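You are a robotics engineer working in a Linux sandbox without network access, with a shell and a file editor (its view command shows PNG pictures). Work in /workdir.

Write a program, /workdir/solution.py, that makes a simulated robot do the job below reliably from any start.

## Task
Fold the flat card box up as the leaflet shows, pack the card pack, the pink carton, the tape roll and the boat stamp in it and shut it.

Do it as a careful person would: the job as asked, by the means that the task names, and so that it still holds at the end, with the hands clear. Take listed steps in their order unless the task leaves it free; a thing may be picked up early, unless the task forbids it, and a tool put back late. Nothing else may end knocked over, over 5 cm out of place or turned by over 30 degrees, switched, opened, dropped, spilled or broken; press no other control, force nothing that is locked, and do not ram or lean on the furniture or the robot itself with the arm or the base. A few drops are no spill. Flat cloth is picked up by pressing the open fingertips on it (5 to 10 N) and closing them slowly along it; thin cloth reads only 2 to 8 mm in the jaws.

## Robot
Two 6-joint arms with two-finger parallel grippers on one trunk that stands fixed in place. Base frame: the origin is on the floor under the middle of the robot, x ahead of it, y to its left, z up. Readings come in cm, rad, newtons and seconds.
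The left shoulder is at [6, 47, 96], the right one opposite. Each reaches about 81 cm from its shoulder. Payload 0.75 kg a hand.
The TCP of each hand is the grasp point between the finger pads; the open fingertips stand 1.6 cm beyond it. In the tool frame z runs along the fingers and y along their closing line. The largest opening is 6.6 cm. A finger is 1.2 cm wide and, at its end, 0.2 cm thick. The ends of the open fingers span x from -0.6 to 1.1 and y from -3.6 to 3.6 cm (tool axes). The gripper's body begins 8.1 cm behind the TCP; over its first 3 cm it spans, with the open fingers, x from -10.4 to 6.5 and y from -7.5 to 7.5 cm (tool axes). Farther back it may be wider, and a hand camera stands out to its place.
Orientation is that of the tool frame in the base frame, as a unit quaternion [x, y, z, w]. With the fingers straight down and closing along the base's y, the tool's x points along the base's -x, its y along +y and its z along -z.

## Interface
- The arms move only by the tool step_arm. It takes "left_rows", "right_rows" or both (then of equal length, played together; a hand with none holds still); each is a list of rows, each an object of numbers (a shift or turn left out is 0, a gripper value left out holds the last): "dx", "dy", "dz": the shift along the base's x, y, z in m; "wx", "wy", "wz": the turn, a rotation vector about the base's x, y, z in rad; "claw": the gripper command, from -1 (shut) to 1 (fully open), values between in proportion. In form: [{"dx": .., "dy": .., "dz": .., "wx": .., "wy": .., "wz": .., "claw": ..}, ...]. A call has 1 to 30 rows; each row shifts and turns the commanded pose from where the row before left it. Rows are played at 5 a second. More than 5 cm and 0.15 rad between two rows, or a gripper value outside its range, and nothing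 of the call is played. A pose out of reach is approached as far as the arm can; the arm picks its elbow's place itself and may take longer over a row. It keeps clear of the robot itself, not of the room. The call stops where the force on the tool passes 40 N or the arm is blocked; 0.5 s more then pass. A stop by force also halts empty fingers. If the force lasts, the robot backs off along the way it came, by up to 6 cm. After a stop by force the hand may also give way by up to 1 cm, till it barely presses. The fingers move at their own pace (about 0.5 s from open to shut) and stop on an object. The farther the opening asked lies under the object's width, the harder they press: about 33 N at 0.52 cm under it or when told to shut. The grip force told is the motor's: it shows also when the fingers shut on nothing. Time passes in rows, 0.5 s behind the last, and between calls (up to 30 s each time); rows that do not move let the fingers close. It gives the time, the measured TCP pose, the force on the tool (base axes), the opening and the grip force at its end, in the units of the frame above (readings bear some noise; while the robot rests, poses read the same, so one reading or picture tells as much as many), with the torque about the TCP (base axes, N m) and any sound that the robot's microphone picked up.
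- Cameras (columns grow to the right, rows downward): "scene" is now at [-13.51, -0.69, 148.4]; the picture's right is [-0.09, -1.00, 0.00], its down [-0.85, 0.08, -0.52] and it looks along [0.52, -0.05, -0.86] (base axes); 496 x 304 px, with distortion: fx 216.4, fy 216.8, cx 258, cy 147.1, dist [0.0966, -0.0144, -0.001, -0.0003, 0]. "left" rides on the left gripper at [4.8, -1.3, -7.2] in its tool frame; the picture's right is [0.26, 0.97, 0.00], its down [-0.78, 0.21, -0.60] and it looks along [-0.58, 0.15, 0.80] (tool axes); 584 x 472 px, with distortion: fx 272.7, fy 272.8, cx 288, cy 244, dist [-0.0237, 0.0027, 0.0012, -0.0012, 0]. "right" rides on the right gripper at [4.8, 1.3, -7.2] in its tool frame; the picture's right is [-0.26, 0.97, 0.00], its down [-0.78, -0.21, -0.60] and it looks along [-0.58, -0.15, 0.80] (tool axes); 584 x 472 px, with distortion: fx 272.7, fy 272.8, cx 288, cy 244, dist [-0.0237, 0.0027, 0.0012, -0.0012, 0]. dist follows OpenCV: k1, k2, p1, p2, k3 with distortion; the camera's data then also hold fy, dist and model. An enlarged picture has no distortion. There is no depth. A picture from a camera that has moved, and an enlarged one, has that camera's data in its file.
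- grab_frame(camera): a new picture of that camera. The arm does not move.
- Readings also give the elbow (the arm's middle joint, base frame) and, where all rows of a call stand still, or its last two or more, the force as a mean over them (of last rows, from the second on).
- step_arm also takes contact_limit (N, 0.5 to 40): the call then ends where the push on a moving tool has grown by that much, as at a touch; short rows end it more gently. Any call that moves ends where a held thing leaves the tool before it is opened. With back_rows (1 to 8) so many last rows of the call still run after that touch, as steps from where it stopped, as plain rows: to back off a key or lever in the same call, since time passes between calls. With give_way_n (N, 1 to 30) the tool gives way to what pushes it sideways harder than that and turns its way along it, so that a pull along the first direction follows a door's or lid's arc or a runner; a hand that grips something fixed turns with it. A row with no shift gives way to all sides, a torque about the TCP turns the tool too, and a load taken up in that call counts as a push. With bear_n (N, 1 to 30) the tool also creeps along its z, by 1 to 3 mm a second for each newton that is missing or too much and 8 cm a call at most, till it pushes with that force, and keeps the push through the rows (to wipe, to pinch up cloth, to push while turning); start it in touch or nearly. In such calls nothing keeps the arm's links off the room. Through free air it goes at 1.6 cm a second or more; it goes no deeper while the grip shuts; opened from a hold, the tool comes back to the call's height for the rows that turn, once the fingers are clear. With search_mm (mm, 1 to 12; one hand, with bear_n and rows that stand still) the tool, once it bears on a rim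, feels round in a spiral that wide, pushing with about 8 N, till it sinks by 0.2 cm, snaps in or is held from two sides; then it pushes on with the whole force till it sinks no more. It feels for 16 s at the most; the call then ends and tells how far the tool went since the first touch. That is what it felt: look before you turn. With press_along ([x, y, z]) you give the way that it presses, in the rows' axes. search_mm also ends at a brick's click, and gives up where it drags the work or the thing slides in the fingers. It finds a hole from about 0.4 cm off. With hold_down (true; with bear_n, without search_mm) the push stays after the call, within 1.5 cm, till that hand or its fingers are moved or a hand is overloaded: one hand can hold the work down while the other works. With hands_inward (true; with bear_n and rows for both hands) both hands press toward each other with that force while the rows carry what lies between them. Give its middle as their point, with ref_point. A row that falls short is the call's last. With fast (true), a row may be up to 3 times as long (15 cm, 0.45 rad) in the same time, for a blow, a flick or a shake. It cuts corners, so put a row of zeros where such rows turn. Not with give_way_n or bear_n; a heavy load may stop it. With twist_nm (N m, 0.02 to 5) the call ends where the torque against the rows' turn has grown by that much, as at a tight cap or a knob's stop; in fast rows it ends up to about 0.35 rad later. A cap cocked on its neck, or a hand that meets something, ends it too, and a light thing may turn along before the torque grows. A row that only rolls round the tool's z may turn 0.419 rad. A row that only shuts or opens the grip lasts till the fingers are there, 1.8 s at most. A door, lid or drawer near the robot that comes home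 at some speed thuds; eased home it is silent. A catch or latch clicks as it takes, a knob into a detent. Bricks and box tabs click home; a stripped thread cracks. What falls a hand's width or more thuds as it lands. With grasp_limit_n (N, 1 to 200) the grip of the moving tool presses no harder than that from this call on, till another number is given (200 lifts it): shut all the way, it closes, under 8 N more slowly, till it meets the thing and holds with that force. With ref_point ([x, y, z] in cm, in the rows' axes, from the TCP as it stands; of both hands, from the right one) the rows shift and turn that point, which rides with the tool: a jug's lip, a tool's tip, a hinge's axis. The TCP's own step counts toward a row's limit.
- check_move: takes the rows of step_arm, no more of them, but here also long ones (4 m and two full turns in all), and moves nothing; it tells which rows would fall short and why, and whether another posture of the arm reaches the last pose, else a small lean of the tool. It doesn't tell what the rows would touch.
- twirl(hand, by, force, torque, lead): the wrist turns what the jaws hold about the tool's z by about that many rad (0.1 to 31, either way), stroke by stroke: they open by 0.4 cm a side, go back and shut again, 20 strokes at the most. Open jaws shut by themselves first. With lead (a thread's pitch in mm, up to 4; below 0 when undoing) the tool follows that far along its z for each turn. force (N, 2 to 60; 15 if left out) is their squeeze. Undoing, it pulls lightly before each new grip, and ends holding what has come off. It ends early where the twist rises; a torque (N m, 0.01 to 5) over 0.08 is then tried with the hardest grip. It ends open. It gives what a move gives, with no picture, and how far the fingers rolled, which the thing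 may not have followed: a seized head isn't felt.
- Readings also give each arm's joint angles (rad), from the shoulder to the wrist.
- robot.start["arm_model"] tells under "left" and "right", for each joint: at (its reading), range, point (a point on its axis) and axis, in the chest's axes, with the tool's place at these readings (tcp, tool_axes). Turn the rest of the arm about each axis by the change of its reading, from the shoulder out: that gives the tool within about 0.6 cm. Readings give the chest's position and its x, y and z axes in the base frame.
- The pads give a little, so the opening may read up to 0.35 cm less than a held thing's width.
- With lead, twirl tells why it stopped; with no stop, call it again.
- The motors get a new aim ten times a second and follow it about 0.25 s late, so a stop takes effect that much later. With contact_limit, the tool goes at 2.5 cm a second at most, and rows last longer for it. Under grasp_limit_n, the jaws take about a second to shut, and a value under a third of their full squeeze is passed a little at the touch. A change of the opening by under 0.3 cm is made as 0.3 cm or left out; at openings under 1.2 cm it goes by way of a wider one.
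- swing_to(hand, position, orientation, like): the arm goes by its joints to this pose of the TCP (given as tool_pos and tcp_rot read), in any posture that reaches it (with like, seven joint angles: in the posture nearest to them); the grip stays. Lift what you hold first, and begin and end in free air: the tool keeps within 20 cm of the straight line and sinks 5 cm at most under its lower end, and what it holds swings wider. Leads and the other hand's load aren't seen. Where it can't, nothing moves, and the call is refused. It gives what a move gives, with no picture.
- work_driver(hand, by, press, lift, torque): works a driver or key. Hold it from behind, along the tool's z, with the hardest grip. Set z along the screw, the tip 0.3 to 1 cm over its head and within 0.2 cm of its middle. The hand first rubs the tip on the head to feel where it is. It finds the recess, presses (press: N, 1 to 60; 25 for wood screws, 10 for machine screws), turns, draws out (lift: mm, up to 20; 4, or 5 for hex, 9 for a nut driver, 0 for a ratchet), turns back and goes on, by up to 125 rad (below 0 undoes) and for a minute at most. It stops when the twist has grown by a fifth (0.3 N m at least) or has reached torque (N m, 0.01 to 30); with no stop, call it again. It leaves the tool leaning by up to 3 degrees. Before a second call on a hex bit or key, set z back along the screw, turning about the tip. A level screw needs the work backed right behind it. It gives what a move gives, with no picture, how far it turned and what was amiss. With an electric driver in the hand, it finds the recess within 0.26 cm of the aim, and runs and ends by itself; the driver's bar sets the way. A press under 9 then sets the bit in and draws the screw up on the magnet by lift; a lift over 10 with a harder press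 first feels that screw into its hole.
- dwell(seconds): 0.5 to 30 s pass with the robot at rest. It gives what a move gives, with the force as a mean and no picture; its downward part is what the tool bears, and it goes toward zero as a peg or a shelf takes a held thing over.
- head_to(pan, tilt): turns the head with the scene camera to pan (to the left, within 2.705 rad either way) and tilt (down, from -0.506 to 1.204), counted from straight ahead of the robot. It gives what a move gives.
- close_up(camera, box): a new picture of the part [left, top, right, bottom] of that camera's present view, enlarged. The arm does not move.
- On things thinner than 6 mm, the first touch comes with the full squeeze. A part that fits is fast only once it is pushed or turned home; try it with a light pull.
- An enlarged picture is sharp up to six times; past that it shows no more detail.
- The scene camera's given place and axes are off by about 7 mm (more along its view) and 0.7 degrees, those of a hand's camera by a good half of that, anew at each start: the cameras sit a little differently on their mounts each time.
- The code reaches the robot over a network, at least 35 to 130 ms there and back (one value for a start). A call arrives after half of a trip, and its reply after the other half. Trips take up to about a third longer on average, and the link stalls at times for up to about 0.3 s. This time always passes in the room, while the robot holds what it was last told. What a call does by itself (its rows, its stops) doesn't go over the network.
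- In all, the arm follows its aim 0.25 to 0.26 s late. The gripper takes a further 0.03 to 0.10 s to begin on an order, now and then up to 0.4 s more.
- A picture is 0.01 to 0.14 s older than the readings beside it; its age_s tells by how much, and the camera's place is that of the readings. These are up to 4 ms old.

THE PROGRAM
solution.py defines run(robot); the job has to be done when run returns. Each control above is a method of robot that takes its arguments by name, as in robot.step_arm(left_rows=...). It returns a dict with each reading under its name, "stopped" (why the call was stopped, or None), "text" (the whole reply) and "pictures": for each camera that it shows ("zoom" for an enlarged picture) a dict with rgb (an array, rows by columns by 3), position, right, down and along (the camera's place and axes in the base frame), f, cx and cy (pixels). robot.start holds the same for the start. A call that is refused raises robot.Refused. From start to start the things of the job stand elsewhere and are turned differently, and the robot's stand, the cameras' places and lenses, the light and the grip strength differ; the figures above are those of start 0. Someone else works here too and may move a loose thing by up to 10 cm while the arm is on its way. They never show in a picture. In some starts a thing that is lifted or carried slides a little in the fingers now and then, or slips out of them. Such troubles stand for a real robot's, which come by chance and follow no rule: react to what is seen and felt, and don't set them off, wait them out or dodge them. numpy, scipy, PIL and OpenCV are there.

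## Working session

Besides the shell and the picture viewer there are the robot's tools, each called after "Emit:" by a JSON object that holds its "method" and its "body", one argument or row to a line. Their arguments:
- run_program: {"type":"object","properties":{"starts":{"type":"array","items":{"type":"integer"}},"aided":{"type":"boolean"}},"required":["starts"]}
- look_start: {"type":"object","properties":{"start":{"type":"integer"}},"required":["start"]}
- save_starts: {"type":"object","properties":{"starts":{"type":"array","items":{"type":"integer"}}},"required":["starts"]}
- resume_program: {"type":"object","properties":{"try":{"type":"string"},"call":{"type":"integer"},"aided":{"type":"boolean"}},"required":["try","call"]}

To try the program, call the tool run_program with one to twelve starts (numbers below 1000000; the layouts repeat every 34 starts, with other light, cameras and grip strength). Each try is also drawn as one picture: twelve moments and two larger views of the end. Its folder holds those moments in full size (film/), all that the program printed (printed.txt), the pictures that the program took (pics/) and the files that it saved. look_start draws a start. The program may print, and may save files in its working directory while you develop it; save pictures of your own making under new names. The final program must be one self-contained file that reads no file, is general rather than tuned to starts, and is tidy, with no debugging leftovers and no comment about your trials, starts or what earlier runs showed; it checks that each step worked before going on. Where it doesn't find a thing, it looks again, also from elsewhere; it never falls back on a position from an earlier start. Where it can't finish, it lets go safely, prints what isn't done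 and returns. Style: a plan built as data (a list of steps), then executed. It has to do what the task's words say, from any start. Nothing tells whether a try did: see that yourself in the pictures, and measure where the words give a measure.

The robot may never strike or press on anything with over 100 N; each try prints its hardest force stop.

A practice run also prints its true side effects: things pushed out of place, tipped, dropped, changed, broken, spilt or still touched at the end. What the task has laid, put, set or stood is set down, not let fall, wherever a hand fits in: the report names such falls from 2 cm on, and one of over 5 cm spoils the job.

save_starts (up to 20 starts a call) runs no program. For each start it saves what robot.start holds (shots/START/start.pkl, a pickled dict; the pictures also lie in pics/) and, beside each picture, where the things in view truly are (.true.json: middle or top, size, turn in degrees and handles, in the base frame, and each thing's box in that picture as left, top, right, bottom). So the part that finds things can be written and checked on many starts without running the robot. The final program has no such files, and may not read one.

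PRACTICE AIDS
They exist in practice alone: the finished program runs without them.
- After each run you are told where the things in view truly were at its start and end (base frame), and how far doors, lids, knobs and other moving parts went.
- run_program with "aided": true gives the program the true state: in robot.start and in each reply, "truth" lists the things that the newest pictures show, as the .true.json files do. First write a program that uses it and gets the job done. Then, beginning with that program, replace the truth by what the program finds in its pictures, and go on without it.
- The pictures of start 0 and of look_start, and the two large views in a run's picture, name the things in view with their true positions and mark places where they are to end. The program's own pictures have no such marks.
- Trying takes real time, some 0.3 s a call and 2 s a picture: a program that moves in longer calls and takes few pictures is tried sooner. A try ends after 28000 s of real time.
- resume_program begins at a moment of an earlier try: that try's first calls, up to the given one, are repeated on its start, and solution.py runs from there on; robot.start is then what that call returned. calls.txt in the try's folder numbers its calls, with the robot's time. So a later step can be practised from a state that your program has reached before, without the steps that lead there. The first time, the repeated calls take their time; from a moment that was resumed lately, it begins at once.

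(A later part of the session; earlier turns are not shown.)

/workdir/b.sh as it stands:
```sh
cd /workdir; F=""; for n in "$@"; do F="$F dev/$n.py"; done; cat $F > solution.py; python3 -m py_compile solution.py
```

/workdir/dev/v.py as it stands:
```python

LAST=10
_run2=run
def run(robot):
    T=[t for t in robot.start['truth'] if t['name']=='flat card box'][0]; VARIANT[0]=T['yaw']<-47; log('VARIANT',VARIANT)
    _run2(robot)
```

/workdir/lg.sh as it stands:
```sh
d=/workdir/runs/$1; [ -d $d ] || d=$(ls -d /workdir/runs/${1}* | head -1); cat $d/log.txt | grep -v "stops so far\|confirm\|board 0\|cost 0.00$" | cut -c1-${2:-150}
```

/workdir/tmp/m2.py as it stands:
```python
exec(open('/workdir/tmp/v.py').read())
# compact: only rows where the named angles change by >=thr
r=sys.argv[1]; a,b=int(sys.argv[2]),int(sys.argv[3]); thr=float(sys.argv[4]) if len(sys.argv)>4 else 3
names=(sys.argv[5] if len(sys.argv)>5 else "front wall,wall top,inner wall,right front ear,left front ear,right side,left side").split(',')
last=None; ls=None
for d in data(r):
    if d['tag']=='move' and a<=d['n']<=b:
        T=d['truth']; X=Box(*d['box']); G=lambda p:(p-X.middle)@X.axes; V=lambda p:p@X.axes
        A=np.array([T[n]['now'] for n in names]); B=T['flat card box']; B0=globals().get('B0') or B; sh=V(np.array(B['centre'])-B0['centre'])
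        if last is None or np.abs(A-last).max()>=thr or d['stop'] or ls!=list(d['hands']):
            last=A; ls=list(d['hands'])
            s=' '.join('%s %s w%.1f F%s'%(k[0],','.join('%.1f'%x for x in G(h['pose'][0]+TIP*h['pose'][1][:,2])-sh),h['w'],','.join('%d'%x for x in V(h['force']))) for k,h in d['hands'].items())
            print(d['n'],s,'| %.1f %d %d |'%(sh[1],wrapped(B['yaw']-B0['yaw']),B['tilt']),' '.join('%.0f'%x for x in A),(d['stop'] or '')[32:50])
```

```bash
cd /workdir; for s in 2 11 6 9 17 14 0 3 5 16; do echo "== $s $(grep VARIANT runs/076_start$s/log.txt)"; ./lg.sh 076_start$s 130 | grep -v "^   cost\|carry\|bring\|press \[" | awk '/crease the front/,0' | sed 's/stopped in row . (right hand): the force on the tool passed its limit//; s/(the reading.*//; s/  look [0-9]* \([0-9.]*\).*err \[[^]]*\] *-\?[0-9]*/ L\1/; s/STEP \(....\).* \([0-9]*\)$/|\1 \2/; s/   SOUND \([0-9]*\).*/ click\1/; s/  TROUBLE.*//; s/^end.*//' | tr -d '\n'; echo; done
```

```text
== 2 VARIANT [True]
|crea 428 L0.75 rs:85 ls:76 L0.75 rs:85 ls:76 L0.75 rs:85 ls:77 L0.74 rs:84 ls:76 L0.75 fw:0 wt:49 iw:0|lift 515 L0.66 fw:21 wt:50(47) iw:0 rs:84(72)|roll 544   STOP 575  at 40 N  L0.72 fw:51 iw:4 rs:82 rfe:65(80) ls:78 lfe:67(78)|roll 592 L0.71 rs:84 rfe:65(81) ls:78 lfe:67(78)   STOP 641 stopped in row 2 (right hand): the held thing left the tool; the commanded pose is now the click651 L0.71 fw:78(89) iw:99 rs:92 ls:91
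== 11 VARIANT [True]
|crea 457 L0.75 rs:82 ls:76 L0.74 rs:82 ls:76 L0.73 rs:82 ls:75 L0.75 fw:2 wt:35(49) iw:16(1)|lift 527 L0.69 fw:27 wt:36(49) iw:13(-1) rs:82(71)|roll 560   STOP 594  at 49 N  L0.75 fw:50 iw:5(1) rs:82 rfe:67(80) ls:81|roll 611 click666 L0.73 fw:82(89) iw:97 rs:91 ls:90
== 6 VARIANT [True]
|crea 416 L0.73 rs:84 ls:75 L0.74 rs:84 ls:75 L0.73 rs:83 ls:76 L0.73 rs:83 ls:75 L0.74 fw:3 wt:34(46) iw:15(7)|lift 504 L0.68 fw:22 wt:36(47) iw:16(6) rs:83(73)|roll 535   STOP 570  at 47 N  L0.70 fw:50 iw:7 rs:84 rfe:67(81) ls:80|roll 587 L0.69 rs:84 rfe:67(80) ls:80   STOP 639 stopped in row 2 (right hand): the held thing left the tool; the commanded pose is now the click648 L0.72 fw:80(89) wt:98(85) iw:88(94) rs:92 ls:90
== 9 VARIANT [True]
|crea 415 L0.70 rs:82 ls:73 L0.70 rs:82 ls:73 L0.68 rs:83 ls:72 L0.68 fw:1 wt:50(64) iw:16(1)|lift 490 L0.63 fw:18 wt:62 iw:-1 rs:83(73)|roll 518   STOP 544  at 44 N  L0.67 fw:26 iw:5(2) rs:79 ls:83|roll 561 L0.67 rs:81 ls:83   STOP 608  at 44 N  L0.64 fw:46 wt:48(66) iw:21(1) rs:82 rfe:66(78) ls:83|roll 625 click671 L0.65 fw:80(89) iw:95 rs:91 ls:90
== 17 VARIANT [True]
|crea 426 L0.72 rs:83 ls:77 L0.72 rs:83 ls:77 L0.69 rs:83 ls:78 L0.70 rs:83 ls:77 L0.71 fw:3 wt:32(47) iw:13(1)|lift 512 L0.65 fw:23 wt:35(47) iw:13(1) rs:83(72)|roll 539   STOP 564  at 40 N  L0.70 fw:47 iw:2 rs:82 rfe:68(79) ls:80|roll 581   STOP 605  at 40 N  L0.68 fw:51 iw:2 rs:82 rfe:68(80) ls:79|roll 622 L0.69 rs:82 rfe:68(79) ls:79 click682 L0.71 fw:87 iw:97 rs:90 ls:90
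== 14 VARIANT [False]
|crea 421 L0.76 rs:84 ls:77 L0.74 rs:84 ls:77 L0.75 rs:84 ls:78 L0.72 rs:84 ls:77 L0.74 fw:0 wt:49 iw:1|lift 508 L0.70 fw:21 wt:52(46) iw:-2(3)|roll 537   STOP 560  at 41 N  L0.76 fw:42 iw:2 rs:83 ls:82|roll 577   STOP 608 stopped in row 1 (right hand): the held thing left the tool; the commanded pose is now the   STOP 609 stopped in row 1 (right hand): the held thing left the tool; the commanded pose is now the   STOP 612 stopped in row 2 (right hand): the held thing left the tool; the commanded pose is now the click624 L0.73 fw:78(89) iw:89(95) rs:91 ls:90
== 0 VARIANT [False]
|crea 433 L0.74 rs:84 ls:82 L0.74 rs:84 ls:82 L0.72 rs:84 ls:81 L0.73 fw:3 wt:34(49) iw:13(1)|lift 500 L0.72 fw:22 wt:37(49) iw:14(1)|roll 526   STOP 552  at 46 N  L0.72 fw:32(39) iw:17(1) rs:84 ls:80|roll 569 L0.71 iw:17(1) rs:84 ls:80   STOP 613  at 48 N  L0.73 fw:46(51) iw:14(2) rs:84 ls:82|roll 630   STOP 660 stopped in row 1 (right hand): the held thing left the tool; the commanded pose is now the click672 L0.65 fw:88 wt:93(83) iw:95 rs:91 ls:91
== 3 VARIANT [False]
|crea 428 L0.74 rs:84 ls:81 L0.74 rs:84 ls:81 L0.74 rs:84 ls:81 L0.73 rs:84 ls:80 L0.74 fw:3 wt:34(50) iw:15(1)|lift 521 L0.72 fw:23 wt:54(50) iw:-4(0)|roll 551   STOP 576  at 40 N  L0.75 fw:46 iw:2 rs:84 ls:81|roll 593   STOP 617  at 40 N  L0.71 fw:51 iw:3 rs:84 ls:82|roll 634 L0.70 rs:85 ls:81   STOP 682 stopped in row 1 (right hand): the held thing left the tool; the commanded pose is now the click696 L0.73 fw:80(89) iw:93 rs:91 ls:90
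== 5 VARIANT [False]
|crea 426 L0.74 rs:84 ls:76 L0.74 rs:84 ls:76 L0.73 rs:84 ls:75 L0.74 fw:-1 wt:47 iw:6|lift 492 L0.69 fw:19 wt:55(46) iw:-4(4)|roll 519   STOP 545  at 40 N  L0.75 fw:42 iw:1 rs:84 ls:82|roll 562 L0.64 fw:49 iw:74(69) rs:80 ls:81 lbe:91(71) L0.65 fw:50 iw:73(69) rs:80 ls:81 lbe:91(71)|roll 625 L0.68 rs:82 ls:81 lbe:91(71) click678 L0.68 fw:78(89) wt:92(82) iw:97 rs:91 ls:89 lbe:91(72)
== 16 VARIANT [False]
|crea 449 L0.66 rs:83 ls:83 L0.65 rs:83 ls:83 L0.65 rs:83 ls:83 L0.63 rs:83 ls:83 L0.64 fw:3 wt:33(48) iw:15(4)|lift 535 L0.62 fw:22 wt:53(49) iw:-1|roll 562   STOP 587  at 41 N  L0.66 fw:45 iw:4 rs:83 ls:83|roll 604 click643 L0.63 fw:80(89) iw:96 rs:91 ls:91
```

```bash
cd /workdir && sed -i 's/T=d\[.truth.\]; X=Box(\*d\[.box.\]); G=/T=d["truth"]; X=Box(*d["box"]); G=/' tmp/m2.py; for a in "076_start2 550 580" "076_start2 618 655" "076_start0 535 555" "076_start0 595 615"; do echo $a; python3 tmp/m2.py $a 2 | grep -v "^[0-9]* l" | cut -c1-110 | tail -n 20; done
```

```text
076_start2 550 580
556 r 3.9,-14.3,6.5 w0.0 F0,0,2 | 0.0 0 0 | 24 47 1 66 68 72 70 
561 r 4.0,-11.9,4.7 w0.0 F-3,-5,2 | 0.0 0 0 | 26 52 3 66 68 72 70 
562 r 4.2,-9.6,5.7 w0.0 F-3,-8,3 | 0.1 0 0 | 41 65 4 67 68 72 70 
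563 r 4.2,-8.1,5.8 w0.9 F-4,-10,2 | 0.1 0 0 | 55 74 5 76 76 70 70 
564 r 4.2,-7.3,5.9 w2.9 F-4,-10,4 | 0.1 0 0 | 70 73 6 92 93 70 70 
565 r 4.2,-6.9,5.9 w4.5 F-2,-10,6 | 0.1 0 0 | 82 71 6 109 110 72 71 
568 r 4.3,-6.8,5.7 w5.8 F0,-7,13 | 0.1 0 0 | 88 67 8 117 120 75 72 
569 r 4.3,-6.6,5.6 w5.8 F1,-5,17 | 0.1 0 0 | 90 66 9 119 122 75 73 
570 r 4.3,-6.6,5.5 w5.8 F2,-1,18 | 0.1 0 0 | 91 66 9 121 124 76 74 
571 r 4.3,-6.0,5.2 w5.4 F0,-12,22 | 0.1 0 0 | 95 65 10 127 132 79 76 
574 r 4.3,-5.8,5.1 w5.3 F-2,-19,32 | 0.1 1 0 | 96 65 11 129 134 80 77 
575 r 4.4,-5.9,5.2 w5.4 F4,6,4 | 0.2 1 0 | 96 67 9 129 135 80 77 he force on the to
578 r 4.3,-6.3,5.9 w6.6 F0,0,-2 | 0.3 1 0 | 91 67 6 113 118 80 77 
579 r 5.0,-6.2,8.6 w6.6 F0,1,-4 | 0.3 1 0 | 54 47 2 80 78 80 77 
076_start2 618 655
620 r 4.0,-11.0,8.7 w0.0 F0,0,3 | -0.1 0 0 | 53 47 2 81 78 82 76 
623 r 4.1,-8.1,5.8 w0.8 F-2,-6,2 | -0.1 0 0 | 65 57 2 84 81 80 75 
624 r 4.2,-7.4,5.7 w2.9 F-3,-9,3 | -0.1 0 0 | 78 62 4 87 91 79 76 
625 r 4.2,-7.1,5.7 w4.5 F-3,-9,3 | -0.1 0 0 | 89 61 4 100 105 80 77 
626 r 4.2,-7.1,5.4 w5.7 F-4,-17,10 | 0.0 0 0 | 92 60 14 106 110 82 80 
627 r 4.2,-6.8,5.3 w5.7 F-1,-12,11 | 0.0 0 0 | 92 63 15 106 111 82 81 
628 r 4.2,-5.9,4.8 w5.5 F-1,-13,14 | 0.0 0 0 | 92 60 30 106 110 84 84 
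629 r 4.2,-5.5,4.5 w5.1 F-1,-13,15 | 0.0 0 0 | 91 65 29 104 108 85 86 
630 r 4.2,-5.5,4.3 w5.3 F0,-12,15 | 0.0 0 0 | 91 64 34 104 108 86 86 
631 r 3.3,-5.4,2.9 w4.5 F-2,-9,4 | 0.0 0 0 | 87 95 27 90 90 90 90 
632 r 3.2,-5.3,3.2 w4.5 F-3,-6,1 | 0.0 0 0 | 87 92 25 89 89 89 89 
634 r 3.3,-4.9,3.2 w4.2 F0,5,2 | 0.0 0 0 | 90 90 24 90 92 89 89 
636 r 3.9,-5.2,2.8 w3.9 F-1,2,5 | 0.0 0 0 | 88 95 28 90 90 90 90 
638 r 4.3,-5.3,1.6 w3.7 F0,1,5 | 0.0 0 0 | 88 98 42 90 90 90 90 
639 r 4.4,-5.6,0.8 w2.8 F0,1,5 | 0.0 0 0 | 88 98 56 90 90 90 90 
641 r 4.3,-6.2,0.5 w2.0 F0,3,1 | -0.1 0 0 | 89 72 100 90 90 88 88 he held thing left
642 r 4.1,-5.9,0.4 w2.0 F-3,-7,3 | -0.1 0 0 | 88 78 88 89 89 88 88 
643 r 4.1,-6.5,0.4 w0.9 F3,9,-5 | 0.0 0 0 | 90 71 109 90 90 88 88 
651 r 4.0,-6.6,0.3 w1.2 F-2,-6,1 | -0.3 -1 1 | 89 83 96 90 90 89 89 
653 r 3.9,-6.7,0.5 w2.5 F1,3,-2 | -0.3 -1 0 | 89 83 96 90 90 89 89 
076_start0 535 555
539 r 4.1,-14.4,6.5 w0.0 F-3,-5,2 | 0.1 1 0 | 22 49 1 92 94 82 84 
541 r 4.3,-12.1,4.5 w0.0 F-4,-7,1 | 0.2 1 0 | 22 53 2 92 94 82 84 
542 r 4.3,-9.8,5.6 w0.0 F-3,-8,2 | 0.2 1 0 | 37 65 2 92 94 82 84 
543 r 4.3,-8.3,5.6 w0.9 F-4,-8,1 | 0.2 1 0 | 48 78 4 92 94 82 84 
544 r 4.4,-7.8,5.7 w2.9 F-4,-10,1 | 0.2 1 0 | 50 88 6 92 94 82 84 
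545 r 4.2,-7.3,5.5 w4.5 F-4,-12,3 | 0.2 1 0 | 54 97 8 93 94 82 84 
546 r 4.2,-6.8,5.4 w5.8 F-3,-11,4 | 0.2 1 0 | 64 96 8 104 101 83 84 
547 r 4.2,-6.1,4.8 w5.5 F-3,-7,6 | 0.2 1 0 | 70 96 8 113 110 87 88 
548 r 4.2,-5.8,4.6 w5.2 F-3,-11,9 | 0.2 1 0 | 72 96 11 114 112 90 90 
549 r 4.1,-5.3,4.4 w4.5 F-5,-14,17 | 0.2 1 0 | 73 94 14 113 110 91 91 
551 r 4.1,-5.2,4.4 w4.5 F0,-9,27 | 0.2 1 0 | 74 95 12 116 114 91 91 
552 r 4.1,-5.0,4.5 w4.3 F0,0,3 | 0.2 1 0 | 77 97 7 118 119 90 90 he force on the to
553 r 4.1,-5.1,4.5 w6.6 F3,4,2 | 0.2 1 0 | 60 68 0 92 94 82 84 
555 r 4.3,-5.3,4.9 w6.6 F0,0,-5 | 0.2 1 0 | 55 60 0 92 94 82 81 
076_start0 595 615
599 r 4.0,-12.4,7.4 w0.0 F0,1,3 | -0.1 0 0 | 39 55 1 92 94 82 79 
603 r 4.2,-8.2,5.6 w0.8 F-4,-7,1 | -0.1 0 0 | 60 65 1 92 94 82 79 
604 r 4.2,-7.7,5.6 w2.9 F-3,-10,1 | -0.1 0 0 | 69 72 2 92 94 82 79 
605 r 4.2,-7.1,5.7 w4.5 F-3,-11,3 | -0.1 0 0 | 77 78 4 92 97 82 80 
606 r 4.2,-6.7,5.3 w5.8 F-2,-9,4 | -0.1 0 0 | 87 78 5 103 110 84 82 
607 r 4.1,-5.9,4.7 w5.5 F-2,-9,6 | -0.1 0 0 | 92 80 8 110 118 87 87 
608 r 4.1,-5.6,4.4 w5.1 F-1,-11,8 | -0.1 0 0 | 92 85 8 110 118 90 90 
609 r 4.1,-4.9,4.2 w4.5 F-2,-12,10 | -0.1 0 0 | 90 88 9 109 117 91 92 
611 r 4.1,-4.7,4.0 w4.1 F1,-6,26 | -0.1 0 0 | 90 86 12 109 117 91 92 
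613 r 4.0,-4.7,4.0 w4.2 F0,0,5 | -0.1 0 0 | 91 83 16 108 116 90 92 he force on the to
614 r 4.1,-4.8,4.1 w6.6 F0,-3,1 | 0.0 1 0 | 74 55 2 92 94 82 81 
```

```bash
cd /workdir; ls; ls dev; wc -l dev/*.py; cat bx.sh; cat dev/v.py; cat lg.sh
```

```text
__pycache__
b.sh
bx.sh
dev
dev_074
last.sh
lg.sh
mont.py
pics
runs
shots
solution.py
start0
tmp
vis.py
box.py
cal.py
calib.py
core.py
dbg.py
e.py
fold.py
looks.py
main.py
moves.py
old
pack.py
plan.py
r.py
room.py
sight.py
spot.py
steps.py
v.py
x.py
y.py
   102 dev/box.py
     1 dev/cal.py
   111 dev/calib.py
   282 dev/core.py
    66 dev/dbg.py
    18 dev/e.py
   280 dev/fold.py
   151 dev/looks.py
   149 dev/main.py
   158 dev/moves.py
    71 dev/pack.py
   182 dev/plan.py
     5 dev/r.py
    38 dev/room.py
   277 dev/sight.py
    87 dev/spot.py
   413 dev/steps.py
     6 dev/v.py
    78 dev/x.py
    56 dev/y.py
  2531 total
cd /workdir; ./b.sh core box sight calib room pack spot plan fold moves looks steps main dbg "$@"

LAST=10
_run2=run
def run(robot):
    T=[t for t in robot.start['truth'] if t['name']=='flat card box'][0]; VARIANT[0]=T['yaw']<-47; log('VARIANT',VARIANT)
    _run2(robot)
d=/workdir/runs/$1; [ -d $d ] || d=$(ls -d /workdir/runs/${1}* | head -1); cat $d/log.txt | grep -v "stops so far\|confirm\|board 0\|cost 0.00$" | cut -c1-${2:-150}
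```

```bash
cd /workdir; cat dev/steps.py
```

```text
# ---------------------------------------------------------------- the steps

def slide(bot, goal):
    """Both hands bear on the flat blank and draw it over the table."""
    box, ways = bot.box, {}
    states = [box.moved(box.middle + (goal.middle - box.middle) * t, box.yaw + wrapped(goal.yaw - box.yaw) * t) for t in np.linspace(0, 1, 15)]
    for hand, spot, spin in ((bot.left, (-2, 16), 0), (bot.right, (4, 0), 120)):
        ways[hand] = [at(point, natural(hand, point, spin)) for state in states for point in [state.point("floor", *spot, CARD / 2)]]
        hover(hand, ways[hand][0], box)
    confirm(bot)
    draw(bot, ways, 6)


def carry(bot, goal):
    """One hand takes a raised wall and leads the box by it, all the way or as far as it easily can."""
    box, options = bot.box, []
    states, keep = passage(bot, box, goal.middle, goal.yaw), Keep([box], PANELS)
    for count in range(len(states), 1, -1):
        undone = 0.7 * (len(states) - count) / (len(states) - 1)
        if any(option[0] < undone + 0.1 for option in options):
            break
        options += [(cost + crowding(swept, bot.other(hand).balls) + undone, hand, make(*setting))
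                    for hand in bot.hands for name in SIDES if box.angles[name] > 35 for make in [wall_stroke(name, -1, states[:count])]
                    for cost, setting, swept in rate(hand, make, skews(40), keep)[:1]]
    if not options:
        raise Trouble("there is no room to move the box")
    cost, hand, way = min(options, key=lambda option: option[0])
    log('   carry', hand.side, '%.2f' % cost, len(way) - 4, len(states))  # dbg
    hover(hand, way[0], box)
    confirm(bot)
    alight(hand, way[0])
    seize(hand, way[1:3])
    lead(hand, way[3:])
    rise(hand)


def pinned(hand, make, settings, keep, box, panel, spots, pin_keep=None):
    """Choose a stroke and a hold for the other hand, set the hold, and bring the hand to the stroke's start."""
    holder, hold = hand.bot.other(hand), pin_stroke(box, panel)
    cost, setting, spot = best_pair(rate(hand, make, settings, keep), rate(holder, hold, pin_settings(spots), pin_keep or Keep([box])))
    yield cost
    way, (spot,) = make(*setting), hold(*spot)
    hover(hand, way[0], box)
    hover(holder, spot, box)
    confirm(hand.bot)
    pin(holder, spot)
    alight(hand, way[0])
    return way


def start_side(bot, box):
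    way = yield from pinned(bot.right, start_stroke(box), skews(30), Keep([box], PANELS), box, "floor", [(0, -2, 4), (0, 2, 5), (0.02, -6, 4)])
    lead(bot.right, way[1:])
    rise(bot.right)
    rise(bot.left)


def start_left_side(bot, box):
    """The left side stays pinned to the table while the rest is turned up by the right side."""
    angle = box.angles["right side"]
    up = [hinged(box, "left side", a).folded({"right side": angle - a * 0.1}) for a in (0, 10, 20, 30, 40, 48, 55, 61, 52, 43, 34)]
    down = [hinged(box, "left side", a) for a in (24, 12, 0)]
    way = yield from pinned(bot.right, wall_stroke("right side", -1.5, up + down), skews(40), Keep([box], PANELS), box, "left side",
                 [(0, -10.4, v) for v in (0, 4, -4)], Keep(up[:9:2], ("floor",)))
    seize(bot.right, way[1:3])
    lead(bot.right, way[3:2 + len(up)], 1.5)
    shot(bot)  # dbg
    rise(bot.left)
    lead(bot.right, way[2 + len(up):], 1.5)
    rise(bot.right)


def press_side(bot, box, side, name):
    hand = getattr(bot, side)
    sign = 1 if "left" in name else -1
    settings = [(abs(skew) / 100 + abs(last - 20) / 200 + abs(first - 25) / 200 + abs(along) / 100, (along, first, last, skew, flip))
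                for along in (-3, 0, 3) for first in (15, 30) for last in (10, 25) for skew in range(-30, 31, 15) for flip in (1, -1)]
    way = yield from pinned(hand, press_stroke(box, name, 4.33), settings, Keep([box], PANELS), box, "floor",
                    [(0, sign * 3, v) for v in (-4, 0, 4)])
    out = box.hinge(name)[1]
    urge(hand, way[1:])
    bear(hand, 22, unit(-UP - 0.4 * out))
    shot(bot)  # dbg
    p, R = hand.pose
    lead(hand, [(p + UP * z + out * x, R, 4.0) for x, z in ((1, 3), (3, 5), (3, 9))], 2.0, True)
    rise(bot.other(hand))


def ear_spots(name):
    u, v = (-1 if "right" in name else 1), (1 if "front" in name else -1)
    return [(0, u * a, v * b) for a, b in ((4, 3), (0, 3), (4, -2))] + [(0.05, u * a, v * b) for a, b in ((5, 10), (0, 10), (5, 14))]


EAR_SETTINGS = [(abs(skew) / 100 + abs(last) / 100, (skew, last, flip))
                for skew in range(-10, 41, 10) for last in (-10, 0, 10) for flip in (1, -1)]


def fold_ear(bot, box, side, name):
    hand = getattr(bot, side)
    way = yield from pinned(hand, ear_stroke(box, name), EAR_SETTINGS, Keep([box], (name, PANELS[name][0])), box, "floor", ear_spots(name))
    urge(hand, way[1:-4], 0.03)
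    ease(hand)
    lead(hand, way[-4:-2])
    lead(hand, way[-2:], 1.5)
    rise(hand, 3)
    rise(bot.other(hand))


HEM_SETTINGS = [(abs(skew - 20) / 100 + abs(first - 40) / 100, (4, first, skew, flip)) for first in (30, 40) for skew in (10, 20, 30) for flip in (1, -1)]
HOIST_SETTINGS = [(abs(skew - 30) / 200, (along, skew, flip)) for along in (0, -2) for skew in (25, 35, 45) for flip in (1, -1)]
ROLL_SETTINGS = [(abs(skew - 20) / 100 + last / 150, (4, last, skew, flip)) for last in (0, 15) for skew in (10, 20, 30) for flip in (1, -1)]
ROLL_SPOTS = [(abs(v) / 30 + abs(u) / 40, u, v) for u in (-3, 0) for v in (0, 2)]
CLICK_SETTINGS = [(abs(u + 4) / 30 + tilt / 200 + abs(np.sin(np.radians(spin))) / 5, (u, tilt, toward, spin))
                  for u in (-6, -5, -4, -3) for tilt in (10, 18, 26, 35) for toward in (150, 180, 210) for spin in range(0, 360, 30)]


def at_front(bot, box, make, settings):
    """The left hand pins the floor for a stroke of the right one at the front wall."""
    return pinned(bot.right, make, settings, Keep([front_at(box, (0, 0, 0))], ("right front ear",)), box, "floor", ROLL_SPOTS)


def hem_front(bot, box):
    way = yield from at_front(bot, box, hem_stroke(box), HEM_SETTINGS)
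    urge(bot.right, way[1:-3], 0.04)
    ease(bot.right)
    lead(bot.right, way[-3:])
    rise(bot.right, 8, UP)
    rise(bot.left)


def hoist_front(bot, box):
    way = yield from at_front(bot, box, hoist_stroke(box), HOIST_SETTINGS)
    seize(bot.right, way[1:3])
    urge(bot.right, way[3:-4], 0.03)
    ease(bot.right)
    lead(bot.right, way[-4:])
    rise(bot.right, 3)
    rise(bot.left)


def pinch_wall(hand, way):
    """With the inner finger low down, shut the jaws on both plies of the front wall; tells whether they have them."""
    for _ in range(2):
        ease(hand)
        urge(hand, way[:1], 0.02)
        ease(hand)
        knead(hand, way[1:])
        if 0.55 < hand.opening < 1.15:
            return True
    return False


def lock_tabs(bot, box):
    """The left hand bears on the wall's top while the right one's jaws work the tabs to and fro over their slots."""
    left, right = bot.hands
    V = box.axes[:, 1]
    bear(right, 4, hold_down=True)
    for _ in range(2):
        rise(left, 6, UP)
        rolled = Box(box.middle + V * ((right.pose[0] - box.middle) @ V + 6.38), box.axes, dict(box.angles, **dict.fromkeys(FRONT, 90)))
        press = click_stroke(rolled)
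        spot, _ = press(*choose(left, press, CLICK_SETTINGS, Keep([rolled], PANELS)))
        log('   press', *CHOSE)  # dbg
        hover(left, spot, rolled, 3)
        pin(left, spot, 13)
        ease(right)
        p, R = right.pose
        for width in (1.25, 0, 2.2, 0, 1.6, 0):
            knead(right, [(p, R, width)], 3)
            if bot.clicks >= 2:
                return


def roll_front(bot, box):
    """The right hand rolls the wall and pinches its tabs over their slots; the left one presses them home."""
    left, right = bot.hands
    way = yield from at_front(bot, box, roll_stroke(box), ROLL_SETTINGS)
    urge(right, way[1:-3], 0.04)
    if pinch_wall(right, way[-3:]):
        lock_tabs(bot, box)
    rise(left, 6, UP)
    p, R = right.pose
    knead(right, [(p + UP * z, R, 2.5 if bot.clicks >= 2 else OPEN) for z in (0.3, 5)])
    rise(right, 3)


FLOOR_SPOTS = [(abs(v - 2) / 40, u, v) for u in (-3, 0, 3) for v in (-2, 0, 2, 4)]
LIFT_SETTINGS = [(abs(skew) / 100 + abs(along) / 50, (along, skew, flip)) for along in (-3, 0, 3) for skew in range(-45, 46, 15) for flip in (1, -1)]


def bend_settings(name):
    if "wing" in name:
        sign = 1 if "right" in name else -1
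        return [(abs(skew - 65) / 100 + abs(lid) / 100, (-1.7 * sign, skew * sign, flip, lid))
                for skew in (45, 55, 65, 75) for flip in (1, -1) for lid in (0, 20)]
    return [(abs(skew) / 200 + abs(lid) / 100, (along, skew, flip, lid))
            for along in (-3, 0, 3) for skew in range(-60, 61, 15) for flip in (1, -1) for lid in (0, -20)]


def in_air(bot, hand, box, make, settings):
    holder, hold = bot.other(hand), pin_stroke(box, "floor")
    cost, setting, spot = best_pair(rate(hand, make, settings, Keep([box], PANELS)), rate(holder, hold, pin_settings(FLOOR_SPOTS), Keep([box])))
    yield cost
    way = make(*setting)
    travel(hand, backed(way[0], 2), box)
    hover(holder, hold(*spot)[0], box)
    confirm(bot)
    pin(holder, hold(*spot)[0])
    settle(hand, way[0])
    knead(hand, way[1:-2])
    shot(bot)  # dbg
    lead(hand, way[-2:], 1.2)
    rise(hand, 3)
    rise(holder)


def raise_back(bot, box):
    """One hand tips the tray so that the other can take the lid's end."""
    slope = box.angles["back wall"] + 0.72 * box.angles["lid"]
    tilt = max(0, 38 - slope) * 0.55
    tip = wall_stroke("front wall", 0, [tipped(box, tilt * share) for share in (0, 0.5, 1, 0.5, 0)])
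    lift, keep = lift_stroke(box, np.clip(slope, 38, 60)), Keep([box], PANELS)
    cost, held, lifted = best_pair(rate(bot.right, tip, skews(40), keep), rate(bot.left, lift, LIFT_SETTINGS, keep))
    yield cost
    hold, way = tip(*held), lift(*lifted)
    travel(bot.left, backed(way[0], 2), box)
    hover(bot.right, hold[0], box)
    confirm(bot)
    settle(bot.left, way[0])
    alight(bot.right, hold[0])
    seize(bot.right, hold[1:3])
    urge(bot.right, hold[3:5], 0.04)
    shot(bot)  # dbg
    lead(bot.left, way[:2], 1.5)
    ease(bot.right)
    lead(bot.right, hold[5:7])
    seize(bot.left, way[2:3])
    knead(bot.left, way[3:-2], 1)
    lead(bot.left, way[-2:], 1.5)
    lead(bot.right, hold[7:])
    rise(bot.right)


def bend(bot, box, side, name, last):
    return in_air(bot, getattr(bot, side), box, bend_stroke(box, name, last), bend_settings(name))


def pinch_settings(name):
    if "wing" in name:
        sign = 1 if "right" in name else -1
        return [(abs(skew - 80) / 100, (-1.7 * sign, skew * sign, flip, 3.2, 0)) for skew in (60, 70, 80, 90) for flip in (1, -1)]
    return [(abs(skew) / 200 + (upright - 70) / 100, (along, skew, flip, 3.6, upright))
            for along in (-3, 0, 3) for skew in range(-45, 46, 15) for flip in (1, -1) for upright in (70, 80, 90)]


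def crease(bot, box, side, name):
    return in_air(bot, getattr(bot, side), box, pinch_stroke(box, name), pinch_settings(name))


SHUT_SETTINGS = [(abs(skew) / 100 + abs(u) / 50, (u, skew, flip)) for u in (-2, 0) for skew in range(-30, 31, 15) for flip in (1, -1)]
TUCK_SETTINGS = [(abs(skew) / 100 + abs(lean - 45) / 100 + abs(u) / 50, (u, lean, skew, flip))
                 for u in (0, 2) for lean in (35, 45) for skew in range(-30, 31, 15) for flip in (1, -1)]


def shut(bot, box):
    left, right = bot.hands
    push, tuck = shut_stroke(box), tuck_stroke(box)
    cost, pushed, tucked = best_pair(rate(left, push, SHUT_SETTINGS, Keep([box.folded({"back wall": 0, "lid": 0})], PANELS)),
                                     rate(right, tuck, TUCK_SETTINGS, Keep([box, box.folded({"back wall": 90, "lid": 50})], PANELS)))
    yield cost
    way, front = push(*pushed), tuck(*tucked)
    travel(left, way[0], box)
    hover(right, front[0], box)
    confirm(bot)
    pin(right, front[0], 12)
    settle(left, way[0])
    first = -len(TUCK) - 2
    knead(left, way[1:first + 1], 1)
    shot(bot)  # dbg
    rise(right, 5, -right.pose[1][:, 2])
    settle(right, front[2])
    urge_both(bot, way[first:-2], front[3:])
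    shot(bot)  # dbg
    urge(left, way[-2:-1])
    ease(right)
    rise(right, 6, -right.pose[1][:, 2])
    urge(left, way[-1:])
    shot(bot)  # dbg
    ease(left)
    rise(left)


LID_SPOTS = [(abs(u) / 30, u, 21.3) for u in (0, 3)]


def press_lid(bot, box):
    """The fingertips push the lid's front home."""
    box = box.folded({"back wall": 90, "lid": 90})
    press = pin_stroke(box, "lid")
    spot, = press(*choose(bot.right, press, pin_settings(LID_SPOTS), Keep([box], PANELS)))
    yield 0
    spot = shifted((*spot[:2], 2.0), UP * CARD)
    hover(bot.right, spot, bot.box)
    confirm(bot)
    alight(bot.right, shifted(spot, UP * 2))
    bear(bot.right, 10)
    shot(bot)  # dbg
    bot.done.add("lid")
    rise(bot.right)


def drag(bot, hand, good, shift, others=()):
    make = drag_stroke(hand, good, shift)
    way = make(*choose(hand, make, drag_settings(good), Keep([bot.box], goods=others)))
    log('   drag', shift, *CHOSE)  # dbg
    hover(hand, way[0], bot.box, 4)
    draw(bot, {hand: way}, 4)


def set_down(hand, pose):
    """Lower a held thing till it is at the pose or rests on something, and open the jaws."""
    held = (*pose[:2], 0.0)
    lead(hand, [shifted(held, UP * 2.4)], 2.0, True)
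    settle(hand, shifted(held, UP * 2.2))
    for height in (1.5, 0.8, 0.3, -0.1):
        lead(hand, [shifted(held, UP * height)])
        if hand.pose[0][2] - hand.aim[0][2] > 0.5:
            break
    ease(hand)
    knead(hand, [(*hand.pose, pose[2])], 3)


def pack(bot, box, name):
    """Put a thing at its place in the box; one that is out of easy reach is first drawn nearer."""
    yield 0
    keep = Keep([box], PANELS)
    for _ in range(3):
        good = find_good(bot, name)
        options = [(cost, hand, setting) for hand in bot.hands
                   for cost, setting, _ in rate(hand, take_stroke(good, box), take_settings(name), keep)[:1]]
        hand = min(bot.hands, key=lambda hand: np.linalg.norm(hand.arm.shoulder - good.foot))
        toward = (hand.arm.shoulder - good.foot) * (1, 1, 0)
        far = np.linalg.norm(toward) - 57.5
        log('   options', [(round(c, 2), h.side, s) for c, h, s in options], far)  # dbg
        if far < 2 or any(cost < 0.7 for cost, _, _ in options):
            break
        drag(bot, hand, good, unit(toward) * far)
    if not options:
        raise Trouble(f"there is no room to take the {name}")
    _, hand, setting = min(options, key=lambda option: option[0])
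    travel(hand, take_stroke(good, box)(*setting)[0], box)
    good = seen_again(hand, good)
    way = take_stroke(good, box)(*setting)
    alight(hand, way[1])
    knead(hand, [(*way[1][:2], 0.0)], 3)
    if abs(hand.opening - good.width(setting[0])) > 0.5:
        raise Trouble(f"the {name} isn't in the jaws")
    over = [(*pose[:2], 0.0) for pose in way[2:-2]]
    lead(hand, over, 2.0, True)
    try:
        confirm(bot)
    except Trouble:
        lead(hand, over[::-1], 2.0, True)
        set_down(hand, way[1])
        raise
    set_down(hand, way[-2])
    lead(hand, way[-1:], 1.5, True)
    seen_again(hand, Good(name, box.point("floor", *GOODS[name][1], CARD / 2), good.yaw + spin_to_place(good, box, *setting)))
    bot.done.add(name)


def move_board(bot, place):
    """The right hand draws the board to a place, with its fingertips between the goods."""
    park(bot)
    find_board(bot)
    others = [find_good(bot, name) for name in GOODS if name not in bot.done]
    drag(bot, bot.right, bot.board, place - bot.board.foot, others)
    park(bot)
    note_room(bot)
    find_board(bot)


def board_place(bot, boxes, cost):
    """Of the places on the table to which the board has a way clear of these boxes, the one with the least cost."""
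    board, taken = bot.board, np.vstack([box.dots() for box in boxes])[:, :2]
    dots, there = board.dots(), cdist(bot.board.dots()[:, :2], bot.box.dots()[:, :2]).min()
    places = sorted(grid(board.foot, 20, 1.0, TABLE).reshape(-1, 3), key=cost)
    for place in places:
        if place @ bot.inward - bot.edge > 6 and cdist((dots + place - board.foot)[:, :2], taken).min() > 1.5 and all(
                cdist((dots + (place - board.foot) * t)[:, :2], bot.box.dots()[:, :2]).min() > min(1, there - 0.1) for t in (0.25, 0.5, 0.75)):
            return place
    raise Trouble("there is no room for the board")


def board_reach(bot, place):
    return np.linalg.norm((place - bot.right.arm.shoulder)[:2])


def fetch_board(bot, box):
    yield 0
    find_board(bot)
    move_board(bot, board_place(bot, [box], lambda place: max(52, board_reach(bot, place)) + 0.2 * np.linalg.norm(place - bot.board.foot)))


def return_board(bot, _):
    yield 0
    move_board(bot, bot.board_home.foot)


def board_is_home(bot):
    return np.linalg.norm(bot.board.foot - bot.board_home.foot) < 2
```

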